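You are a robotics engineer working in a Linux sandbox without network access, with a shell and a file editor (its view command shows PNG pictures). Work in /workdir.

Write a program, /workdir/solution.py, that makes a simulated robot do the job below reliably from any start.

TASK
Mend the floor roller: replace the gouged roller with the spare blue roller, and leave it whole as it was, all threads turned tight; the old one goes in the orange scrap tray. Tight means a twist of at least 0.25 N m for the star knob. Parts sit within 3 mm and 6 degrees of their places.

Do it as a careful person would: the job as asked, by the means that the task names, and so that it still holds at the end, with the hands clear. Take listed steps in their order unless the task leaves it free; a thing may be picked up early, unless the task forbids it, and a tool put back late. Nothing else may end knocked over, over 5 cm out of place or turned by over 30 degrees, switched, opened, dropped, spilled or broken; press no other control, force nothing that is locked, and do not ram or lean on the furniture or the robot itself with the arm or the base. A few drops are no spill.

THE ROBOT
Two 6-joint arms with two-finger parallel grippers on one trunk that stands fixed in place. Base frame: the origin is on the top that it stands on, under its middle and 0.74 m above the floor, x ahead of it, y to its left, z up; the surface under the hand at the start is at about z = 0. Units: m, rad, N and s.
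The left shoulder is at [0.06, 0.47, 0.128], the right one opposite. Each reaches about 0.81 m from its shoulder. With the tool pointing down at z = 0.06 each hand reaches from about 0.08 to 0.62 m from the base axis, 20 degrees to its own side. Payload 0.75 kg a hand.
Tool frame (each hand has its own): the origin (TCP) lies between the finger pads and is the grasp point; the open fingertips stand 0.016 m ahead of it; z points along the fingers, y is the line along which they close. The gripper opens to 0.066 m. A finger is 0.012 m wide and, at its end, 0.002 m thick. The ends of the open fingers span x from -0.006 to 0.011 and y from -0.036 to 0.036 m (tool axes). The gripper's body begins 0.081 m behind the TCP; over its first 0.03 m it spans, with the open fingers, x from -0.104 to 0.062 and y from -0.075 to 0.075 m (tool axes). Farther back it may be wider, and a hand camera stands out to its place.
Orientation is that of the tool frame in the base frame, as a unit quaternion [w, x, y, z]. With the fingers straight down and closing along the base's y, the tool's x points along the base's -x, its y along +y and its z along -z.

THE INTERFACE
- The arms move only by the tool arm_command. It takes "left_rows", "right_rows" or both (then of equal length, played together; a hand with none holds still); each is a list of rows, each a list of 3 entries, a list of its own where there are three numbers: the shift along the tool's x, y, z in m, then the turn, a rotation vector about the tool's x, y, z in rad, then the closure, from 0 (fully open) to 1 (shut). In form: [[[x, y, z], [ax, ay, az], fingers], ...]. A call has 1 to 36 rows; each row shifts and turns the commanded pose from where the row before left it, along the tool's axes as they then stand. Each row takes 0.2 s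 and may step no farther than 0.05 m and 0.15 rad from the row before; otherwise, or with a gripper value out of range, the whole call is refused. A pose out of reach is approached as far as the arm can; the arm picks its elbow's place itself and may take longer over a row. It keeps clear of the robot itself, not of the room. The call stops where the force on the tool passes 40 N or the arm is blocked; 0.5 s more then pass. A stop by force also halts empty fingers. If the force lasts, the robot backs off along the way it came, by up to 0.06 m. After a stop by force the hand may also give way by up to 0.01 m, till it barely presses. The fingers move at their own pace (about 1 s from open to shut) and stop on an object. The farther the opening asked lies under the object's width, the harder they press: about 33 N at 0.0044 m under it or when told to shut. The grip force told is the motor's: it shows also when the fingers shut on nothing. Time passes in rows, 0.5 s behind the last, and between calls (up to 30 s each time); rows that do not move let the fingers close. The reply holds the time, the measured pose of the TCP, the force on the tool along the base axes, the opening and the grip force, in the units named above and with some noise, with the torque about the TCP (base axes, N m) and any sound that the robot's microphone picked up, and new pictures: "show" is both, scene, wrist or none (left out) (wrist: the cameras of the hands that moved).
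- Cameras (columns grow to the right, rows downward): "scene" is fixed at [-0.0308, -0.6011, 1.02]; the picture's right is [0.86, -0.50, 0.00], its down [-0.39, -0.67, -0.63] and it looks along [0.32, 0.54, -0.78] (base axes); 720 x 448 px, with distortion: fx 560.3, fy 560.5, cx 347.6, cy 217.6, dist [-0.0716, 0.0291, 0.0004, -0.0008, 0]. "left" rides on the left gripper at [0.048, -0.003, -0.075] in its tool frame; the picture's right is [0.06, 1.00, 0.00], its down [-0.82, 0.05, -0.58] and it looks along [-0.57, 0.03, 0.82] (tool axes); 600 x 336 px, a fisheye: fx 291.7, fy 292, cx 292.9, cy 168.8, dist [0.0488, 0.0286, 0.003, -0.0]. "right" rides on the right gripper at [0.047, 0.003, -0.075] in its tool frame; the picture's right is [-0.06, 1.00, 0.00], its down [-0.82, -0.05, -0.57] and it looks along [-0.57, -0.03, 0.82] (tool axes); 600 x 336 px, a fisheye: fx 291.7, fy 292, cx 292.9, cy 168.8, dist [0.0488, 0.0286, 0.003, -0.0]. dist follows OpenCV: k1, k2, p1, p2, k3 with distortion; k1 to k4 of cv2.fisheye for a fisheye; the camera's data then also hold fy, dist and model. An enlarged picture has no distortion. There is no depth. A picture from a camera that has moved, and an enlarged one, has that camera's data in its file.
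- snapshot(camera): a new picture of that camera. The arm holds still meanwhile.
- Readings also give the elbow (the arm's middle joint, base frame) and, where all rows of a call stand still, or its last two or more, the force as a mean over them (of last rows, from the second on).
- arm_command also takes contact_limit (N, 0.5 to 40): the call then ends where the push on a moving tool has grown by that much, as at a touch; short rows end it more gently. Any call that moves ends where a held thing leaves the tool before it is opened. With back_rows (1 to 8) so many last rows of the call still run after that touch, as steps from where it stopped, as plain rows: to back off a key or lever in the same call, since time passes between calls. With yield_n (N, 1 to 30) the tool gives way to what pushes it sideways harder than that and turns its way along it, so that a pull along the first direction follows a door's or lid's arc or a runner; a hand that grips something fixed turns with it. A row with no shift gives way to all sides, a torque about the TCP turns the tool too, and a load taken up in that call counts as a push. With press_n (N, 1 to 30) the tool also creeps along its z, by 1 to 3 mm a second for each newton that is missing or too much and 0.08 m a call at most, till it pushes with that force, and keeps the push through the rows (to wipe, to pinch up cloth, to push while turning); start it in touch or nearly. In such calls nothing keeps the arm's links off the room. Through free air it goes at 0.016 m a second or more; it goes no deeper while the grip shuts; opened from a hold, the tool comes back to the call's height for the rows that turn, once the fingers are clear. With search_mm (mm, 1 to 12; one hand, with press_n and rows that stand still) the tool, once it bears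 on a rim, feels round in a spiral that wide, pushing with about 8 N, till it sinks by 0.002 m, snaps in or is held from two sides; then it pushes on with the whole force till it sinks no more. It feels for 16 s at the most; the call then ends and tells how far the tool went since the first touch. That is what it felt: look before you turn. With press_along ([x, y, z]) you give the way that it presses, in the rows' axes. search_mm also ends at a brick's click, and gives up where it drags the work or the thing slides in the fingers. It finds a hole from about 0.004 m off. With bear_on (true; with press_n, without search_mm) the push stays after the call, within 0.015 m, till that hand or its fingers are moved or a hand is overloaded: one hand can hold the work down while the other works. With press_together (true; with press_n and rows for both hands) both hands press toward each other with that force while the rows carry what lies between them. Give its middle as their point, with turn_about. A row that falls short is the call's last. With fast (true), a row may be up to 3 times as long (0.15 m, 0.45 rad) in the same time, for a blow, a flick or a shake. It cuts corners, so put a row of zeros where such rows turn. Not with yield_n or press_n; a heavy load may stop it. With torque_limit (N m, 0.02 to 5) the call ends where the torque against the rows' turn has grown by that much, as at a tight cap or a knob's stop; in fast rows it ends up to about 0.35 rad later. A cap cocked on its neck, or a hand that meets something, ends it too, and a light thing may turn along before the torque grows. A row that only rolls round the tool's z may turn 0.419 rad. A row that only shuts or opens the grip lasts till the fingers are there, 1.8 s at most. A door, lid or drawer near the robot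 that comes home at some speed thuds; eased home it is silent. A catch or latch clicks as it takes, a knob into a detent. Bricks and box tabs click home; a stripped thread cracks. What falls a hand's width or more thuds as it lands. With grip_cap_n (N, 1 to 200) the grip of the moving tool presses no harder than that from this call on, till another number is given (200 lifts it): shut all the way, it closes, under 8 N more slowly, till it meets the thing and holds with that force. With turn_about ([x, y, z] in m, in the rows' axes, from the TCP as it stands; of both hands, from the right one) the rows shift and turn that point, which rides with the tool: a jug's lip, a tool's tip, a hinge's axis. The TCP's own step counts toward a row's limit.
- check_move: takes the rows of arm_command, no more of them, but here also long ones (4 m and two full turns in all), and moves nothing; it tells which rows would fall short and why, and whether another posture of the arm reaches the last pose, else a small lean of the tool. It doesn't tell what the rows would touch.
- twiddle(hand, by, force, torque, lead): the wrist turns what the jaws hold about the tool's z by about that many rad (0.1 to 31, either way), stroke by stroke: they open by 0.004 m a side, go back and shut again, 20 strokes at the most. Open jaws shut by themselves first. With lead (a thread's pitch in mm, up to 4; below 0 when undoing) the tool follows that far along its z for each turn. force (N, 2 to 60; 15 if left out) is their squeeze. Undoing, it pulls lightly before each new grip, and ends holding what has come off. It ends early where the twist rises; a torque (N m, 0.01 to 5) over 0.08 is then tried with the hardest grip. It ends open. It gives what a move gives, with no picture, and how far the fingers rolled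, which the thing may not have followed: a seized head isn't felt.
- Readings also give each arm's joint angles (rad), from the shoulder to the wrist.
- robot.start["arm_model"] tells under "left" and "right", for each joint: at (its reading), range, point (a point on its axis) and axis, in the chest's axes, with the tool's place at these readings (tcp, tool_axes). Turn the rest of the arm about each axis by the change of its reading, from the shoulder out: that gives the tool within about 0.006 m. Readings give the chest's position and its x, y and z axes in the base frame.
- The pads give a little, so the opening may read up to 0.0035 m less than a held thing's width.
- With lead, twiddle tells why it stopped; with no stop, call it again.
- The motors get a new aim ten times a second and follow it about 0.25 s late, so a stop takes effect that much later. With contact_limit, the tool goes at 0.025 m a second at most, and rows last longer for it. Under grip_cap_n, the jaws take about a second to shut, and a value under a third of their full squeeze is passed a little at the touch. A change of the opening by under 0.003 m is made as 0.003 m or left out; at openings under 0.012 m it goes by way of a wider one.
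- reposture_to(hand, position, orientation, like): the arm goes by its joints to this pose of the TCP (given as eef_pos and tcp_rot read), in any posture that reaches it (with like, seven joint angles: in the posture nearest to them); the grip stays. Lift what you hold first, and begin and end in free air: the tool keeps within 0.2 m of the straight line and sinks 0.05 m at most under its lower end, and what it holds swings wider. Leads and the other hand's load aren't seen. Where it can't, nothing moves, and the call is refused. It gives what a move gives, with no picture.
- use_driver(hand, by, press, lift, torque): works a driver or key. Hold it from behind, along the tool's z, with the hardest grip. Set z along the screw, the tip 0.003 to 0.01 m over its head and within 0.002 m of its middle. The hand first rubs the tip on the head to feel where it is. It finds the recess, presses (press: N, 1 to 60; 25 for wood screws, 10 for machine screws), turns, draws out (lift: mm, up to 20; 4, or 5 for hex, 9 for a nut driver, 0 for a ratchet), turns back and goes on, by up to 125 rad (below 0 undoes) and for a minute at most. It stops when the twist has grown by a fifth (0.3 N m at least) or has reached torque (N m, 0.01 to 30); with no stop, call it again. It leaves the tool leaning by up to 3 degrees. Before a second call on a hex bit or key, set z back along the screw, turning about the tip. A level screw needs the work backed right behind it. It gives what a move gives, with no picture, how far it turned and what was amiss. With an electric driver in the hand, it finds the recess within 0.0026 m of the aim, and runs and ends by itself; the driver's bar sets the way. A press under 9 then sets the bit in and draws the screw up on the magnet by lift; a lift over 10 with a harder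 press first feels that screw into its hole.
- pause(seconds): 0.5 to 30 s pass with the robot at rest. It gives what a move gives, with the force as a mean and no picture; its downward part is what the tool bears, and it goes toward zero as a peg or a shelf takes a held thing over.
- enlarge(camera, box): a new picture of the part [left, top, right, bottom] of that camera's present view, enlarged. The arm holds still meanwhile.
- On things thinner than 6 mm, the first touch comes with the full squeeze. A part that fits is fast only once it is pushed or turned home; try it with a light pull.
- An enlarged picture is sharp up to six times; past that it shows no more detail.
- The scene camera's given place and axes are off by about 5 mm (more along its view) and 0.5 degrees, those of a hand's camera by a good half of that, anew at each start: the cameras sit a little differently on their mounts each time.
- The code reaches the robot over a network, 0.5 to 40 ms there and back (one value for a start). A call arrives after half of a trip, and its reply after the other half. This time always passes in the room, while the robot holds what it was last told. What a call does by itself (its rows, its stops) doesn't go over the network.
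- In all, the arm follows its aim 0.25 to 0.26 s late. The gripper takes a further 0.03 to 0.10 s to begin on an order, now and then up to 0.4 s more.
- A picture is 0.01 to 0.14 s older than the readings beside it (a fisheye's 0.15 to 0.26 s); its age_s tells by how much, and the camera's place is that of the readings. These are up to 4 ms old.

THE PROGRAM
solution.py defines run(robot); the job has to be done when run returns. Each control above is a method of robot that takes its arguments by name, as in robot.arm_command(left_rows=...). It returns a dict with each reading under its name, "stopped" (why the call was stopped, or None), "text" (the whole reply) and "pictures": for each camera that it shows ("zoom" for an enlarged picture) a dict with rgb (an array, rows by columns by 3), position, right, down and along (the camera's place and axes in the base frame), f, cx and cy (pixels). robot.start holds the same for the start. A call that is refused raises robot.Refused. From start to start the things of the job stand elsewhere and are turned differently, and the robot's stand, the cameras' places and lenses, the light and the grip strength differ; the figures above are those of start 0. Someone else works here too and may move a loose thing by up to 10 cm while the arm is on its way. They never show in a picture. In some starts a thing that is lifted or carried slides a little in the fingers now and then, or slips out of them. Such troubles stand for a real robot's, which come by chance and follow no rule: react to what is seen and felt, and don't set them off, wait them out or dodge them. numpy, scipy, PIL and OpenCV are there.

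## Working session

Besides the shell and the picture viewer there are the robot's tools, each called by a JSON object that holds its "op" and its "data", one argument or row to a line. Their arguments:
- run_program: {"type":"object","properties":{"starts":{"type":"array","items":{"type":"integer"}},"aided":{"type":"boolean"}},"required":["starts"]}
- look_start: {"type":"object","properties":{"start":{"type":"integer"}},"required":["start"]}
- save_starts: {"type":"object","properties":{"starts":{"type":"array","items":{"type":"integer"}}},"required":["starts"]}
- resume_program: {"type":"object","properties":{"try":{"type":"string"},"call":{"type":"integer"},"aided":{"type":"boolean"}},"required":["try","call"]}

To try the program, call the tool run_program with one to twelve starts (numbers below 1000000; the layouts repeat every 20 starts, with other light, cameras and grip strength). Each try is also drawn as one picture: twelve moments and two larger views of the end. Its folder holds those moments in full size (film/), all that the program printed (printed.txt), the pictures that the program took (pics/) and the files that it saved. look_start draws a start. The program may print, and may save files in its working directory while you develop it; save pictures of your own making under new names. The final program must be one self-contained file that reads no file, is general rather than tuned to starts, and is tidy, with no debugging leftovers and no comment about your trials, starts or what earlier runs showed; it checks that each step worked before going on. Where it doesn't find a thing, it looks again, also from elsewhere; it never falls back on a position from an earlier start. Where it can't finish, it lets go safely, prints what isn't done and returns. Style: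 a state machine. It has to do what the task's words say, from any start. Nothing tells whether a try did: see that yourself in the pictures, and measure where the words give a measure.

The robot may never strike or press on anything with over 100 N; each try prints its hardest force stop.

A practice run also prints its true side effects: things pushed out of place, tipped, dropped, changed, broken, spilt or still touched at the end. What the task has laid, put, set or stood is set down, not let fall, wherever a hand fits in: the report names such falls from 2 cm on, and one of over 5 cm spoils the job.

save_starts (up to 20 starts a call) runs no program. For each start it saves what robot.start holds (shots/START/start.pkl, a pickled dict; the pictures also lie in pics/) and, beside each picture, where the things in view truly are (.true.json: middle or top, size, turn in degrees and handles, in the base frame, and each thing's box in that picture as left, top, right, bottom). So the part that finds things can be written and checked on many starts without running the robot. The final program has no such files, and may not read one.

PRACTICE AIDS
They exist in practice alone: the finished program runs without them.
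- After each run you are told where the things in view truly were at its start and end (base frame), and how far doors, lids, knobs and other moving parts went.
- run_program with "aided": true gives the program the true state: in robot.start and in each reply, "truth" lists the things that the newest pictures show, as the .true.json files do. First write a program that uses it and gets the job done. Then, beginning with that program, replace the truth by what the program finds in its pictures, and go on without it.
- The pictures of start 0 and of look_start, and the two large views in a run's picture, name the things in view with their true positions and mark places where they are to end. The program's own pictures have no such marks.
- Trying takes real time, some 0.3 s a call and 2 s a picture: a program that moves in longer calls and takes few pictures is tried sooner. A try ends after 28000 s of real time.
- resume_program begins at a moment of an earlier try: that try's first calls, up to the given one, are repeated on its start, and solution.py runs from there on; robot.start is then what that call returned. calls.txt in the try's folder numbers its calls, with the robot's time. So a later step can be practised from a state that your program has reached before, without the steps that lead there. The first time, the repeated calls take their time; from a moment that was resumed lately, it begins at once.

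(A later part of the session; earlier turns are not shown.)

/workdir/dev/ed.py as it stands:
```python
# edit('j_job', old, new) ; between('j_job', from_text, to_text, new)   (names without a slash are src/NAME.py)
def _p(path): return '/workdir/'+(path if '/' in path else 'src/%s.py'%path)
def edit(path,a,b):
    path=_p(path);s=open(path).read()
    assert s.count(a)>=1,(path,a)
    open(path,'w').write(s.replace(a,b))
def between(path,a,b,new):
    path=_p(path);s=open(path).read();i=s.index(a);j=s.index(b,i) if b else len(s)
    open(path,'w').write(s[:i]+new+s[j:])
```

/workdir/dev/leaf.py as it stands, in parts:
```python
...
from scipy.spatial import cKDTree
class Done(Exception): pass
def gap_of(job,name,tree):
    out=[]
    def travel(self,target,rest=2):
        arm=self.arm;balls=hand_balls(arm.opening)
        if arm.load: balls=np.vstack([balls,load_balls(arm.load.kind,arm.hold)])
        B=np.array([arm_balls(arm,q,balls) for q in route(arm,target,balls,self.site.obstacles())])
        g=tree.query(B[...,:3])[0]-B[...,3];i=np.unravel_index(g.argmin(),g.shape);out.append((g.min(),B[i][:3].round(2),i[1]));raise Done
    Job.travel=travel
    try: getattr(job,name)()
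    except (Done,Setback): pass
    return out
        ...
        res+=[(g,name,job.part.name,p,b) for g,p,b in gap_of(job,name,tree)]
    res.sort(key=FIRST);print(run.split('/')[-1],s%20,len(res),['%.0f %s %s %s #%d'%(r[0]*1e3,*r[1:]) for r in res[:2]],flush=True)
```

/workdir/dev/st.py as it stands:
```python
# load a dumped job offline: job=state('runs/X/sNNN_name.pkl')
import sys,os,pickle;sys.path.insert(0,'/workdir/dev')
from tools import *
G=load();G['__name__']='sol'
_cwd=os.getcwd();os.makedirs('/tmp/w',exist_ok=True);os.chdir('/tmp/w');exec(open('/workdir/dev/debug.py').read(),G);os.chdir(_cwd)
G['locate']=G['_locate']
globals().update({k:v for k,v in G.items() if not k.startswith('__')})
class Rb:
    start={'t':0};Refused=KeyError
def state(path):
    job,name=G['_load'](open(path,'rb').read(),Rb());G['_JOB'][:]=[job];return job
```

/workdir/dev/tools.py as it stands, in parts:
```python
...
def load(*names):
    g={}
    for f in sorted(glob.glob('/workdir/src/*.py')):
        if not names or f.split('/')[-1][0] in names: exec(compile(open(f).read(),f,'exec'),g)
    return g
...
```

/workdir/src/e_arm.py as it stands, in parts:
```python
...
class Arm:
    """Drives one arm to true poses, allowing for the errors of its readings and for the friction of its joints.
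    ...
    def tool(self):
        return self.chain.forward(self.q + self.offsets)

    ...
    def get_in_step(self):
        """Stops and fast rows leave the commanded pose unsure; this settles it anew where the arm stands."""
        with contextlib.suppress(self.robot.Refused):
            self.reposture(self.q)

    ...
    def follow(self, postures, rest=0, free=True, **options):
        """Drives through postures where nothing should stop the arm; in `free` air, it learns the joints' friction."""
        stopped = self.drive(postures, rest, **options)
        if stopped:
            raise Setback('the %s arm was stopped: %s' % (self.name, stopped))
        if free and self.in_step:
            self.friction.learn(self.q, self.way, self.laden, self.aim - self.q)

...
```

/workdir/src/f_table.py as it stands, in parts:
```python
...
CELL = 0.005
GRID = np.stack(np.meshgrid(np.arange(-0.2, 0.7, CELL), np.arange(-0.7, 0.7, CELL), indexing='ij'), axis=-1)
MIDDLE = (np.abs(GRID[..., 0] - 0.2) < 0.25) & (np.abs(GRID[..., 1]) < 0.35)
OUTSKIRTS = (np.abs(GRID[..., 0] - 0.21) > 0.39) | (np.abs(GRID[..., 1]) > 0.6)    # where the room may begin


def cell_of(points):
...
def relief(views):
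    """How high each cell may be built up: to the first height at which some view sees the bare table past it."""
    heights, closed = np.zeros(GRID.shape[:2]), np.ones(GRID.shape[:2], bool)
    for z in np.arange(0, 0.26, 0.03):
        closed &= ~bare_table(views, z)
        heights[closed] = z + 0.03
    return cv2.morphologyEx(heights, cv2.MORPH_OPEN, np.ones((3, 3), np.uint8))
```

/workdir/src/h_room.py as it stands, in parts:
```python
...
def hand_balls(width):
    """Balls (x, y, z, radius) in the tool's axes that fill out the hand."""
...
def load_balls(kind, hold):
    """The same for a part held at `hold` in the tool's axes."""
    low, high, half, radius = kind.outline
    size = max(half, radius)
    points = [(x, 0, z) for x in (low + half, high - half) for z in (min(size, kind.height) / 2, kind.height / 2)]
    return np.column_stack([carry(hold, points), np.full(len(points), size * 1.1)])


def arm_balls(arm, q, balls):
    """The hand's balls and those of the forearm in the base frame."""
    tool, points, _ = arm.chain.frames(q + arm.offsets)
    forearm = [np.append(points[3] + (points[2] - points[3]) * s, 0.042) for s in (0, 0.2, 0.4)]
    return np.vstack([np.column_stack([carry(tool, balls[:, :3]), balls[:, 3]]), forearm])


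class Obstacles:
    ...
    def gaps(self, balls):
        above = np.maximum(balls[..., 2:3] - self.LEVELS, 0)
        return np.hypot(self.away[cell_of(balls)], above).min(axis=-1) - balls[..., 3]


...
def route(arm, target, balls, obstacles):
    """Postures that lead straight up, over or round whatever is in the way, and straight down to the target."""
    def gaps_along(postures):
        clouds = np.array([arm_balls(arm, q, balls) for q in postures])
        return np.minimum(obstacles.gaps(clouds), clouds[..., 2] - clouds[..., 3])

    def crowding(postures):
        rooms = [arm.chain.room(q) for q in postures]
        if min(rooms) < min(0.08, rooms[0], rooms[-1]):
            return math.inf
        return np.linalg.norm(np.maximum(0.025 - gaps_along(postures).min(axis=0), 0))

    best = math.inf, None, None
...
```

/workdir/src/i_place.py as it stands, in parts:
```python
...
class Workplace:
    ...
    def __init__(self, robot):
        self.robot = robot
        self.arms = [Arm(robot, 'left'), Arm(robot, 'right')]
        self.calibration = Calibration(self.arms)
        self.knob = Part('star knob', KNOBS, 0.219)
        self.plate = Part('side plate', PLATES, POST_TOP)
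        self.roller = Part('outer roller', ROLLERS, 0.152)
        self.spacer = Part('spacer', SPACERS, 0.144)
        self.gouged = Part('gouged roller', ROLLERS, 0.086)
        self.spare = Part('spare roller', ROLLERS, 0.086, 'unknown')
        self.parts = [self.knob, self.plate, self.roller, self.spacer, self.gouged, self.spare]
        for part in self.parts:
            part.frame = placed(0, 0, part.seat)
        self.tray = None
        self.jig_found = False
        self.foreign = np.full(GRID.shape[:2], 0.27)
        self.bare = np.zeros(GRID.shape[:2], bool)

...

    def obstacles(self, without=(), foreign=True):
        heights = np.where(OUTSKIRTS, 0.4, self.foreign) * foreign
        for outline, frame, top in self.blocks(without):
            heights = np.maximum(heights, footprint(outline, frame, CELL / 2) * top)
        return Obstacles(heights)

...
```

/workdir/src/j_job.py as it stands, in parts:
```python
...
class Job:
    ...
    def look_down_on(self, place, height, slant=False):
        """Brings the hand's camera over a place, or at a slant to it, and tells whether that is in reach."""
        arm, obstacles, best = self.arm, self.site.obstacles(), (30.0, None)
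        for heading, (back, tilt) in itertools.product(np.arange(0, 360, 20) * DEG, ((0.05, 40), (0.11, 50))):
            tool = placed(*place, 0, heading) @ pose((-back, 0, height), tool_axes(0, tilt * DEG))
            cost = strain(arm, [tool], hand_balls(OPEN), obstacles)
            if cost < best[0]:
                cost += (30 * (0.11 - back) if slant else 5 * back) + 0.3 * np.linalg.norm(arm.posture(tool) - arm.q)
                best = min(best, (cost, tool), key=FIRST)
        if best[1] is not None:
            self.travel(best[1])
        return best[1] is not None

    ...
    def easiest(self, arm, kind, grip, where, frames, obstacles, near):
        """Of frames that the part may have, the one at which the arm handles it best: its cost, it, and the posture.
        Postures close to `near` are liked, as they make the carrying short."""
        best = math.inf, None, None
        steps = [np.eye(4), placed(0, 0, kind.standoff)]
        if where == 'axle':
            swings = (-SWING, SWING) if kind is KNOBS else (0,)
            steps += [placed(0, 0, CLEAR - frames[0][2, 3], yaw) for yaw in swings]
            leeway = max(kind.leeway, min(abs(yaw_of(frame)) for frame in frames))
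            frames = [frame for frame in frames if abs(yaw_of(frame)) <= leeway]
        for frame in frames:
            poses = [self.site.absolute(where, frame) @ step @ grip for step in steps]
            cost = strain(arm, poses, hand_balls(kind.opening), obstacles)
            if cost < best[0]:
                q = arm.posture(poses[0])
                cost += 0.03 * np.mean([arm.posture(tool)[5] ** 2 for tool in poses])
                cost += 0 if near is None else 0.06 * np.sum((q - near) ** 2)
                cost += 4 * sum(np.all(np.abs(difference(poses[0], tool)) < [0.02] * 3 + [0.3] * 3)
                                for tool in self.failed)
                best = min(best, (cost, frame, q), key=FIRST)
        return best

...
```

```bash
cd /workdir && cat > /tmp/e.py <<'E'
import sys;sys.path.insert(0,'dev')
from ed import edit
edit('h_room','''    """Postures that lead straight up, over or round whatever is in the way, and straight down to the target."""
''','''    """Postures that lead straight up, over or round whatever is in the way, and straight down to the target.

    A part is carried as low as may be, since it can slip; the empty hand crosses above whatever may overhang."""
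''')
edit('h_room','''    best = math.inf, None, None
    for height in np.arange(0.0, 0.43, 0.03):
''','''    best, heights = (math.inf, None, None), np.arange(0.0, 0.43, 0.03)
    if not arm.load and np.linalg.norm(target[:2, 3] - arm.tool[:2, 3]) > 0.04:
        heights = np.concatenate([heights[heights > TALL + 0.05], heights[heights <= TALL + 0.05][::-1]])
    for height in heights:
''')
edit('f_table','''OUTSKIRTS = (np.abs(GRID[..., 0] - 0.21) > 0.39) | (np.abs(GRID[..., 1]) > 0.6)    # where the room may begin
''','''OUTSKIRTS = (np.abs(GRID[..., 0] - 0.21) > 0.39) | (np.abs(GRID[..., 1]) > 0.6)    # where the room may begin
TALL = 0.27    # the height allowed for what stands on the table and cannot be seen past
''')
edit('f_table','''    for z in np.arange(0, 0.26, 0.03):
''','''    for z in np.arange(0, TALL - 0.01, 0.03):
''')
edit('i_place','''np.full(GRID.shape[:2], 0.27)''','''np.full(GRID.shape[:2], TALL)''')
edit('i_place','''    def obstacles(self, without=(), foreign=True):
        heights = np.where(OUTSKIRTS, 0.4, self.foreign) * foreign
''','''    def obstacles(self, without=(), foreign=True, overhang=0.0):
        """The known things and the `foreign` ones, of which the large may lean out by `overhang`."""
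        heights = np.where(OUTSKIRTS, 0.4, self.foreign) * foreign
        if overhang:
            large = cv2.morphologyEx((self.foreign > 0.2).astype(np.uint8), cv2.MORPH_OPEN, np.ones((9, 9), np.uint8))
            heights = np.maximum(heights, TALL * (CELL * cv2.distanceTransform(1 - large, cv2.DIST_L2, 5) < overhang))
''')
edit('j_job','''self.arm, self.site.obstacles(), (30.0, None)''','''self.arm, self.site.obstacles(overhang=0.13), (30.0, None)''')
E
python3 /tmp/e.py && sed -i 's/^    s=int(run.split(.start.)\[1\]);tree=/    s=int(run.split("start")[1])\n    if s%20 not in LEAF: continue\n    tree=/; s/    except (Done,Setback): pass/    except Done: pass\n    except Setback as e: print("   setback",name,e)/' dev/leaf.py && (dev/py dev/leaf.py '028_*' > /tmp/a.txt 2>&1 & dev/py dev/leaf.py '027_*' > /tmp/b.txt 2>&1 & dev/py dev/leaf.py '026_*' > /tmp/c.txt 2>&1 & dev/py dev/leaf.py '022_*' > /tmp/d.txt 2>&1 & wait); cat /tmp/[abcd].txt | grep -v "^02" ; cat /tmp/[abcd].txt | grep "^02" | sed "s/\['//" | sort -k4 -n | head -12 | cut -c1-170
```

```text
022_start150 10 26 4 plan spare roller [0.42 0.14 0.28] #5', '61 bring side plate [0.17 0.24 0.05] #16']
027_start250 10 26 7 plan spare roller [0.43 0.16 0.29] #5', '62 bring side plate [0.17 0.22 0.05] #16']
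027_start230 10 27 9 plan spare roller [0.42 0.16 0.3 ] #5', '62 bring side plate [0.17 0.22 0.05] #16']
026_start219 19 23 47 bring spacer [0.32 0.22 0.05] #14', '49 bring spacer [0.32 0.22 0.06] #14']
026_start209 9 24 51 find spacer [0.34 0.25 0.06] #0', '53 bring spacer [0.32 0.22 0.05] #14']
022_start146 6 23 52 bring spacer [0.3  0.17 0.05] #14', '52 bring spacer [0.3  0.17 0.06] #14']
027_start226 6 22 52 bring spacer [0.3  0.17 0.05] #14', '53 bring spacer [0.3  0.17 0.06] #14']
026_start212 12 22 53 bring side plate [0.23 0.27 0.05] #16', '56 bring side plate [0.23 0.26 0.06] #16']
028_start272 12 23 53 bring side plate [0.23 0.27 0.05] #16', '56 bring side plate [0.23 0.26 0.06] #16']
026_start203 3 23 59 bring star knob [0.21 0.15 0.05] #14', '63 find star knob [0.22 0.16 0.06] #0']
027_start238 18 22 60 bring spacer [0.29 0.14 0.05] #14', '61 bring spacer [0.29 0.14 0.06] #14']
026_start201 1 14 61 bring spacer [0.32 0.23 0.05] #14', '85 find gouged roller [0.33 0.25 0.08] #0']
```

```bash
cd /workdir && cat > /tmp/e.py <<'E'
import sys;sys.path.insert(0,'dev')
from ed import edit
edit('h_room','''def route(arm, target, balls, obstacles):
    """Postures that lead straight up, over or round whatever is in the way, and straight down to the target.

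    A part is carried as low as may be, since it can slip; the empty hand crosses above whatever may overhang."""
    def gaps_along(postures):
        clouds = np.array([arm_balls(arm, q, balls) for q in postures])
        return np.minimum(obstacles.gaps(clouds), clouds[..., 2] - clouds[..., 3])
''','''def route(arm, target, balls, obstacles, shunned=None):
    """Postures that lead straight up, over or round whatever is in the way, and straight down to the target.

    Where they can, they also keep clear of a second set of obstacles, the `shunned` ones."""
    def gaps_along(postures, things=obstacles):
        clouds = np.array([arm_balls(arm, q, balls) for q in postures])
        return np.minimum(things.gaps(clouds), clouds[..., 2] - clouds[..., 3])
''')
edit('h_room','''        return np.linalg.norm(np.maximum(0.025 - gaps_along(postures).min(axis=0), 0))

    best, heights = (math.inf, None, None), np.arange(0.0, 0.43, 0.03)
    if not arm.load and np.linalg.norm(target[:2, 3] - arm.tool[:2, 3]) > 0.04:
        heights = np.concatenate([heights[heights > TALL + 0.05], heights[heights <= TALL + 0.05][::-1]])
    for height in heights:
''','''        return sum(weight * np.linalg.norm(np.maximum(0.025 - gaps_along(postures, things).min(axis=0), 0))
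                   for weight, things in ((1.0, obstacles), (0.4, shunned)) if things)

    best = math.inf, None, None
    for height in np.arange(0.0, 0.43, 0.03):
''')
edit('i_place','''    def obstacles(self, without=(), foreign=True, overhang=0.0):
        """The known things and the `foreign` ones, of which the large may lean out by `overhang`."""
        heights = np.where(OUTSKIRTS, 0.4, self.foreign) * foreign
        if overhang:
            large = cv2.morphologyEx((self.foreign > 0.2).astype(np.uint8), cv2.MORPH_OPEN, np.ones((9, 9), np.uint8))
            heights = np.maximum(heights, TALL * (CELL * cv2.distanceTransform(1 - large, cv2.DIST_L2, 5) < overhang))
''','''    def obstacles(self, without=(), foreign=True, overhangs=False):
        """The known things and the `foreign` ones; with `overhangs`, also the room that large ones may lean into."""
        heights = np.where(OUTSKIRTS, 0.4, self.foreign) * foreign
        if overhangs:
            large = cv2.morphologyEx((self.foreign > 0.2).astype(np.uint8), cv2.MORPH_OPEN, np.ones((9, 9), np.uint8))
            heights = np.maximum(heights, TALL * (CELL * cv2.distanceTransform(1 - large, cv2.DIST_L2, 5) < 0.13))
''')
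edit('j_job','''self.site.obstacles(overhang=0.13), (30.0''','''self.site.obstacles(overhangs=True), (30.0''')
edit('j_job','''        arm = self.arm
        balls = hand_balls(arm.opening)
        if arm.load:
            balls = np.vstack([balls, load_balls(arm.load.kind, arm.hold)])
        arm.get_in_step()
        arm.follow(route(arm, target, balls, self.site.obstacles()), rest)
''','''        """A part is carried as low as may be, since it can slip; the empty hand also shuns what may overhang."""
        arm, balls, shunned = self.arm, hand_balls(self.arm.opening), None
        if arm.load:
            balls = np.vstack([balls, load_balls(arm.load.kind, arm.hold)])
        elif np.linalg.norm(target[:2, 3] - arm.tool[:2, 3]) > 0.04:
            shunned = self.site.obstacles(overhangs=True)
        arm.get_in_step()
        arm.follow(route(arm, target, balls, self.site.obstacles(), shunned), rest)
''')
E
python3 /tmp/e.py && python3 - <<'E'
s=open('/workdir/dev/leaf.py').read()
a=s.index('    def travel(self');b=s.index('    try: getattr')
s=s[:a]+'''    def follow(arm,postures,rest=0,**o):
        import time
        balls=hand_balls(arm.opening)
        if arm.load: balls=np.vstack([balls,load_balls(arm.load.kind,arm.hold)])
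        B=np.array([arm_balls(arm,q,balls) for q in postures]);real=job.site.obstacles().gaps(B).min(axis=1)
        g=tree.query(B[...,:3])[0]-B[...,3];i=np.unravel_index(g.argmin(),g.shape);out.append((g.min(),B[i][:3].round(2),i[1]));ROWS.append((len(postures),time.process_time()-t0,real.min()-min(real[0],real[-1],0.025)));raise Done
    Arm.follow=follow;Arm.get_in_step=lambda a:None
    import time;t0=time.process_time()
'''+s[b:]
s=s.replace("class Done","ROWS=[]\nclass Done").replace("len(res),[","'rows %d cpu %.1f worst %.0f'%(sum(r[0] for r in ROWS),max(r[1] for r in ROWS),min(r[2] for r in ROWS)*1e3),ROWS.clear() or '',[")
open('/workdir/dev/leaf.py','w').write(s)
E
(dev/py dev/leaf.py '028_*' > /tmp/a.txt 2>&1 & dev/py dev/leaf.py '027_*' > /tmp/b.txt 2>&1 & dev/py dev/leaf.py '026_*' > /tmp/c.txt 2>&1 & dev/py dev/leaf.py '022_*' > /tmp/d.txt 2>&1 & wait); cat /tmp/[abcd].txt | grep -v "^02" ; cat /tmp/[abcd].txt | grep "^02" | sed "s/\['//" | sort -k9 -n | cut -c1-100 | awk 'NR<=10 || NR%4==0'
```

```text
027_start250 10 rows 698 cpu 1.2 worst 0  36 plan spare roller [0.42 0.13 0.31] #5', '62 bring side 
022_start150 10 rows 700 cpu 1.0 worst 0  39 plan spare roller [0.45 0.25 0.31] #1', '61 bring side 
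026_start219 19 rows 518 cpu 0.7 worst -6  47 bring spacer [0.32 0.22 0.05] #14', '49 bring spacer [
026_start209 9 rows 639 cpu 0.5 worst 0  51 find spacer [0.34 0.25 0.06] #0', '53 bring spacer [0.32
022_start146 6 rows 518 cpu 0.7 worst 0  52 bring spacer [0.3  0.17 0.05] #14', '52 bring spacer [0.
027_start226 6 rows 503 cpu 0.5 worst 0  52 bring spacer [0.3  0.17 0.05] #14', '53 bring spacer [0.
026_start212 12 rows 542 cpu 0.5 worst -1  53 bring side plate [0.23 0.27 0.05] #16', '56 plan spare
028_start272 12 rows 583 cpu 0.6 worst -4  53 bring side plate [0.23 0.27 0.05] #16', '56 bring side
027_start230 10 rows 775 cpu 0.9 worst 0  56 plan spare roller [0.44 0.25 0.33] #1', '62 bring side 
026_start203 3 rows 559 cpu 0.5 worst -2  59 bring star knob [0.21 0.15 0.05] #14', '63 find star kn
026_start201 1 rows 297 cpu 0.2 worst -6  61 bring spacer [0.32 0.23 0.05] #14', '85 find gouged rol
022_start149 9 rows 514 cpu 0.6 worst 0  68 find spacer [0.32 0.33 0.06] #1', '69 find star knob [0.
026_start202 2 rows 503 cpu 0.4 worst 0  72 find spacer [0.42 0.32 0.05] #1', '76 bring spacer [0.39
027_start233 13 rows 518 cpu 0.6 worst -0  76 bring side plate [0.32 0.23 0.05] #16', '80 bring side
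027_start228 8 rows 565 cpu 0.5 worst 0  79 bring outer roller [0.28 0.22 0.06] #14', '84 bring oute
026_start211 11 rows 625 cpu 0.5 worst 0  82 bring spacer [0.28 0.3  0.05] #14', '84 find spacer [0.
022_start111 11 rows 592 cpu 0.7 worst 0  93 bring spare roller [0.33 0.09 0.06] #14', '105 find spa
028_start260 0 rows 514 cpu 0.5 worst -1  98 bring spacer [0.32 0.3  0.05] #14', '99 bring spacer [0
027_start227 7 rows 489 cpu 0.7 worst -1  135 find star knob [0.35 0.21 0.06] #0', '139 bring star k
```

```bash
cd /workdir && ls && wc -l src/*.py && awk 'length>120{print FILENAME": "FNR}' src/*.py && python3 dev/unused.py; cat dev/build.sh; cat dev/mk.sh
```

```text
__pycache__
dev
pics
runs
s030_find.pkl
s030_plan.pkl
s031_find.pkl
s031_plan.pkl
s051_find.pkl
s051_plan.pkl
s077_bring.pkl
s078_bring.pkl
s079_bring.pkl
s080_bring.pkl
s086_find.pkl
s086_plan.pkl
s087_find.pkl
s087_plan.pkl
s088_find.pkl
s088_plan.pkl
s089_find.pkl
s089_plan.pkl
s093_bring.pkl
s094_bring.pkl
s095_bring.pkl
s096_bring.pkl
s097_bring.pkl
s098_bring.pkl
s102_find.pkl
s102_plan.pkl
s103_find.pkl
s103_plan.pkl
s104_find.pkl
s104_plan.pkl
s105_find.pkl
s105_plan.pkl
s106_find.pkl
s106_plan.pkl
s107_find.pkl
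s107_plan.pkl
s108_find.pkl
s109_bring.pkl
s110_bring.pkl
s111_bring.pkl
s112_bring.pkl
s113_bring.pkl
s114_bring.pkl
s115_bring.pkl
s116_bring.pkl
s117_bring.pkl
s117_find.pkl
s117_plan.pkl
s118_find.pkl
s118_plan.pkl
s119_find.pkl
s119_plan.pkl
s120_find.pkl
s120_plan.pkl
s121_find.pkl
s121_plan.pkl
s122_find.pkl
s122_plan.pkl
s123_find.pkl
s123_plan.pkl
s124_bring.pkl
s124_plan.pkl
s125_bring.pkl
s125_plan.pkl
s126_bring.pkl
s126_find.pkl
s126_plan.pkl
s127_bring.pkl
s127_find.pkl
s128_bring.pkl
s128_find.pkl
s129_bring.pkl
s131_bring.pkl
s132_find.pkl
s132_plan.pkl
s133_bring.pkl
s133_find.pkl
s133_plan.pkl
s134_bring.pkl
s134_find.pkl
s134_plan.pkl
s135_bring.pkl
s135_find.pkl
s135_plan.pkl
s136_bring.pkl
s136_find.pkl
s136_plan.pkl
s137_bring.pkl
s137_find.pkl
s137_plan.pkl
s138_find.pkl
s138_plan.pkl
s139_bring.pkl
s139_find.pkl
s139_plan.pkl
s140_find.pkl
s140_plan.pkl
s141_find.pkl
s142_bring.pkl
s142_find.pkl
s142_plan.pkl
s143_bring.pkl
s143_find.pkl
s143_plan.pkl
s144_bring.pkl
s144_find.pkl
s144_plan.pkl
s145_bring.pkl
s145_find.pkl
s146_bring.pkl
s147_bring.pkl
s147_plan.pkl
s148_bring.pkl
s149_bring.pkl
s149_find.pkl
s149_plan.pkl
s150_bring.pkl
s151_bring.pkl
s151_find.pkl
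s151_plan.pkl
s152_bring.pkl
s153_bring.pkl
s153_find.pkl
s153_plan.pkl
s154_find.pkl
s155_bring.pkl
s155_find.pkl
s155_plan.pkl
s156_bring.pkl
s156_find.pkl
s156_plan.pkl
s157_bring.pkl
s157_find.pkl
s157_plan.pkl
s158_bring.pkl
s158_find.pkl
s158_plan.pkl
s159_find.pkl
s159_plan.pkl
s160_find.pkl
s160_plan.pkl
s161_find.pkl
s161_plan.pkl
s162_bring.pkl
s162_find.pkl
s162_plan.pkl
s163_bring.pkl
s163_find.pkl
s164_bring.pkl
s164_find.pkl
s164_plan.pkl
s165_bring.pkl
s165_find.pkl
s165_plan.pkl
s166_bring.pkl
s166_find.pkl
s166_plan.pkl
s167_bring.pkl
s167_find.pkl
s167_plan.pkl
s168_bring.pkl
s169_bring.pkl
s170_bring.pkl
s170_find.pkl
s170_plan.pkl
s171_bring.pkl
s172_bring.pkl
s172_find.pkl
s172_plan.pkl
s173_bring.pkl
s173_find.pkl
s173_plan.pkl
s174_bring.pkl
s176_bring.pkl
s177_plan.pkl
s178_bring.pkl
s179_find.pkl
s179_plan.pkl
s180_bring.pkl
s180_find.pkl
s180_plan.pkl
s181_find.pkl
s182_bring.pkl
s182_find.pkl
s182_plan.pkl
s183_bring.pkl
s183_find.pkl
s184_bring.pkl
s184_find.pkl
s184_plan.pkl
s185_find.pkl
s185_plan.pkl
s186_find.pkl
s186_plan.pkl
s187_plan.pkl
s188_bring.pkl
s188_find.pkl
s188_plan.pkl
s189_bring.pkl
s189_find.pkl
s189_plan.pkl
s190_bring.pkl
s190_find.pkl
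s190_plan.pkl
s191_bring.pkl
s191_find.pkl
s191_plan.pkl
s192_bring.pkl
s192_find.pkl
s193_bring.pkl
s193_find.pkl
s193_plan.pkl
s194_bring.pkl
s194_find.pkl
s194_plan.pkl
s195_bring.pkl
s195_find.pkl
s195_plan.pkl
s196_bring.pkl
s196_find.pkl
s196_plan.pkl
s197_bring.pkl
s197_find.pkl
s197_plan.pkl
s198_bring.pkl
s198_find.pkl
s199_bring.pkl
s199_find.pkl
s199_plan.pkl
s200_find.pkl
s200_plan.pkl
s201_bring.pkl
s202_bring.pkl
s202_find.pkl
s202_plan.pkl
s203_bring.pkl
s203_find.pkl
s205_bring.pkl
s205_find.pkl
s206_bring.pkl
s206_find.pkl
s206_plan.pkl
s207_bring.pkl
s207_find.pkl
s207_plan.pkl
s208_find.pkl
s208_plan.pkl
s209_bring.pkl
s209_find.pkl
s209_plan.pkl
s210_find.pkl
s210_plan.pkl
s211_bring.pkl
s212_find.pkl
s212_plan.pkl
s213_find.pkl
s213_plan.pkl
s214_bring.pkl
s214_find.pkl
s214_plan.pkl
s215_find.pkl
s215_plan.pkl
s216_find.pkl
s216_plan.pkl
s217_bring.pkl
s217_find.pkl
s217_plan.pkl
s218_bring.pkl
s218_find.pkl
s218_plan.pkl
s219_bring.pkl
s219_find.pkl
s219_plan.pkl
s220_bring.pkl
s220_find.pkl
s220_plan.pkl
s221_bring.pkl
s221_find.pkl
s221_plan.pkl
s222_bring.pkl
s223_bring.pkl
s223_find.pkl
s223_plan.pkl
s224_bring.pkl
s225_bring.pkl
s225_find.pkl
s225_plan.pkl
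s226_bring.pkl
s226_plan.pkl
s227_bring.pkl
s227_find.pkl
s227_plan.pkl
s228_bring.pkl
s228_find.pkl
s228_plan.pkl
s229_bring.pkl
s229_find.pkl
s231_bring.pkl
s231_find.pkl
s231_plan.pkl
s232_bring.pkl
s233_bring.pkl
s233_plan.pkl
s234_bring.pkl
s235_bring.pkl
s235_find.pkl
s235_plan.pkl
s236_bring.pkl
s236_find.pkl
s236_plan.pkl
s237_find.pkl
s237_plan.pkl
s238_bring.pkl
s238_find.pkl
s238_plan.pkl
s239_find.pkl
s239_plan.pkl
s240_find.pkl
s240_plan.pkl
s241_find.pkl
s241_plan.pkl
s242_bring.pkl
s242_find.pkl
s242_plan.pkl
s243_find.pkl
s243_plan.pkl
s244_bring.pkl
s244_find.pkl
s244_plan.pkl
s245_bring.pkl
s245_find.pkl
s245_plan.pkl
s246_bring.pkl
s246_find.pkl
s246_plan.pkl
s247_bring.pkl
s247_find.pkl
s247_plan.pkl
s248_bring.pkl
s249_bring.pkl
s251_bring.pkl
s252_bring.pkl
s253_bring.pkl
s253_find.pkl
s253_plan.pkl
s254_bring.pkl
s254_plan.pkl
s255_bring.pkl
s255_find.pkl
s255_plan.pkl
s256_bring.pkl
s256_find.pkl
s257_find.pkl
s257_plan.pkl
s258_bring.pkl
s258_find.pkl
s258_plan.pkl
s260_bring.pkl
s260_find.pkl
s260_plan.pkl
s261_plan.pkl
s262_bring.pkl
s262_find.pkl
s262_plan.pkl
s263_bring.pkl
s263_plan.pkl
s264_bring.pkl
s264_find.pkl
s264_plan.pkl
s265_bring.pkl
s265_find.pkl
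s265_plan.pkl
s266_bring.pkl
s266_find.pkl
s266_plan.pkl
s267_bring.pkl
s267_find.pkl
s267_plan.pkl
s268_find.pkl
s268_plan.pkl
s269_bring.pkl
s269_find.pkl
s269_plan.pkl
s270_bring.pkl
s271_bring.pkl
s272_bring.pkl
s272_find.pkl
s272_plan.pkl
s273_bring.pkl
s273_find.pkl
s273_plan.pkl
s274_bring.pkl
s275_bring.pkl
s276_bring.pkl
s278_plan.pkl
s279_find.pkl
s279_plan.pkl
s280_bring.pkl
s281_bring.pkl
s281_find.pkl
s281_plan.pkl
s282_find.pkl
s282_plan.pkl
s284_find.pkl
s284_plan.pkl
s287_bring.pkl
s287_find.pkl
s287_plan.pkl
s288_bring.pkl
s288_find.pkl
s288_plan.pkl
s289_bring.pkl
s290_bring.pkl
s291_bring.pkl
s292_find.pkl
s292_plan.pkl
s293_find.pkl
s293_plan.pkl
s294_bring.pkl
s295_bring.pkl
s296_find.pkl
s296_plan.pkl
s300_bring.pkl
s300_find.pkl
s300_plan.pkl
s303_bring.pkl
s305_bring.pkl
s305_find.pkl
s305_plan.pkl
s306_find.pkl
s306_plan.pkl
s307_bring.pkl
s307_find.pkl
s307_plan.pkl
s310_find.pkl
s310_plan.pkl
s312_bring.pkl
s313_bring.pkl
s314_bring.pkl
s315_find.pkl
s315_plan.pkl
s318_bring.pkl
s322_bring.pkl
s337_find.pkl
s337_plan.pkl
s344_bring.pkl
shots
solution.py
src
src_bak_017
src_bak_020
src_bak_021
src_bak_022
src_bak_025
src_bak_028
src_bak_030
start0
    98 src/a_geometry.py
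   293 src/b_vision.py
    69 src/c_kinematics.py
    59 src/d_shapes.py
   284 src/e_arm.py
   136 src/f_table.py
   106 src/g_parts.py
   113 src/h_room.py
   308 src/i_place.py
   630 src/j_job.py
  2096 total
never loaded: ['_']
unused in hides {'grow', 'eye'}
#!/bin/bash
# build.sh [extra main file] : dev build ; build.sh final : clean build
cd /workdir
if [ "$1" = final ]; then cat src/*.py > solution.py
elif [ -n "$1" ]; then cat src/*.py "$@" dev/debug.py > solution.py
else cat src/*.py dev/debug.py > solution.py; fi
python3 -m py_compile solution.py && wc -l solution.py
#!/bin/bash
# mk.sh [stop-expression of job,name] [resume pickle]
cd /workdir; : > /tmp/extra.py
[ -n "$1" ] && echo "_STOP=lambda job,name: $1" >> /tmp/extra.py
[ -n "$2" ] && echo "_RESUME='$(base64 -w0 $2)'" >> /tmp/extra.py
dev/build.sh /tmp/extra.py
```

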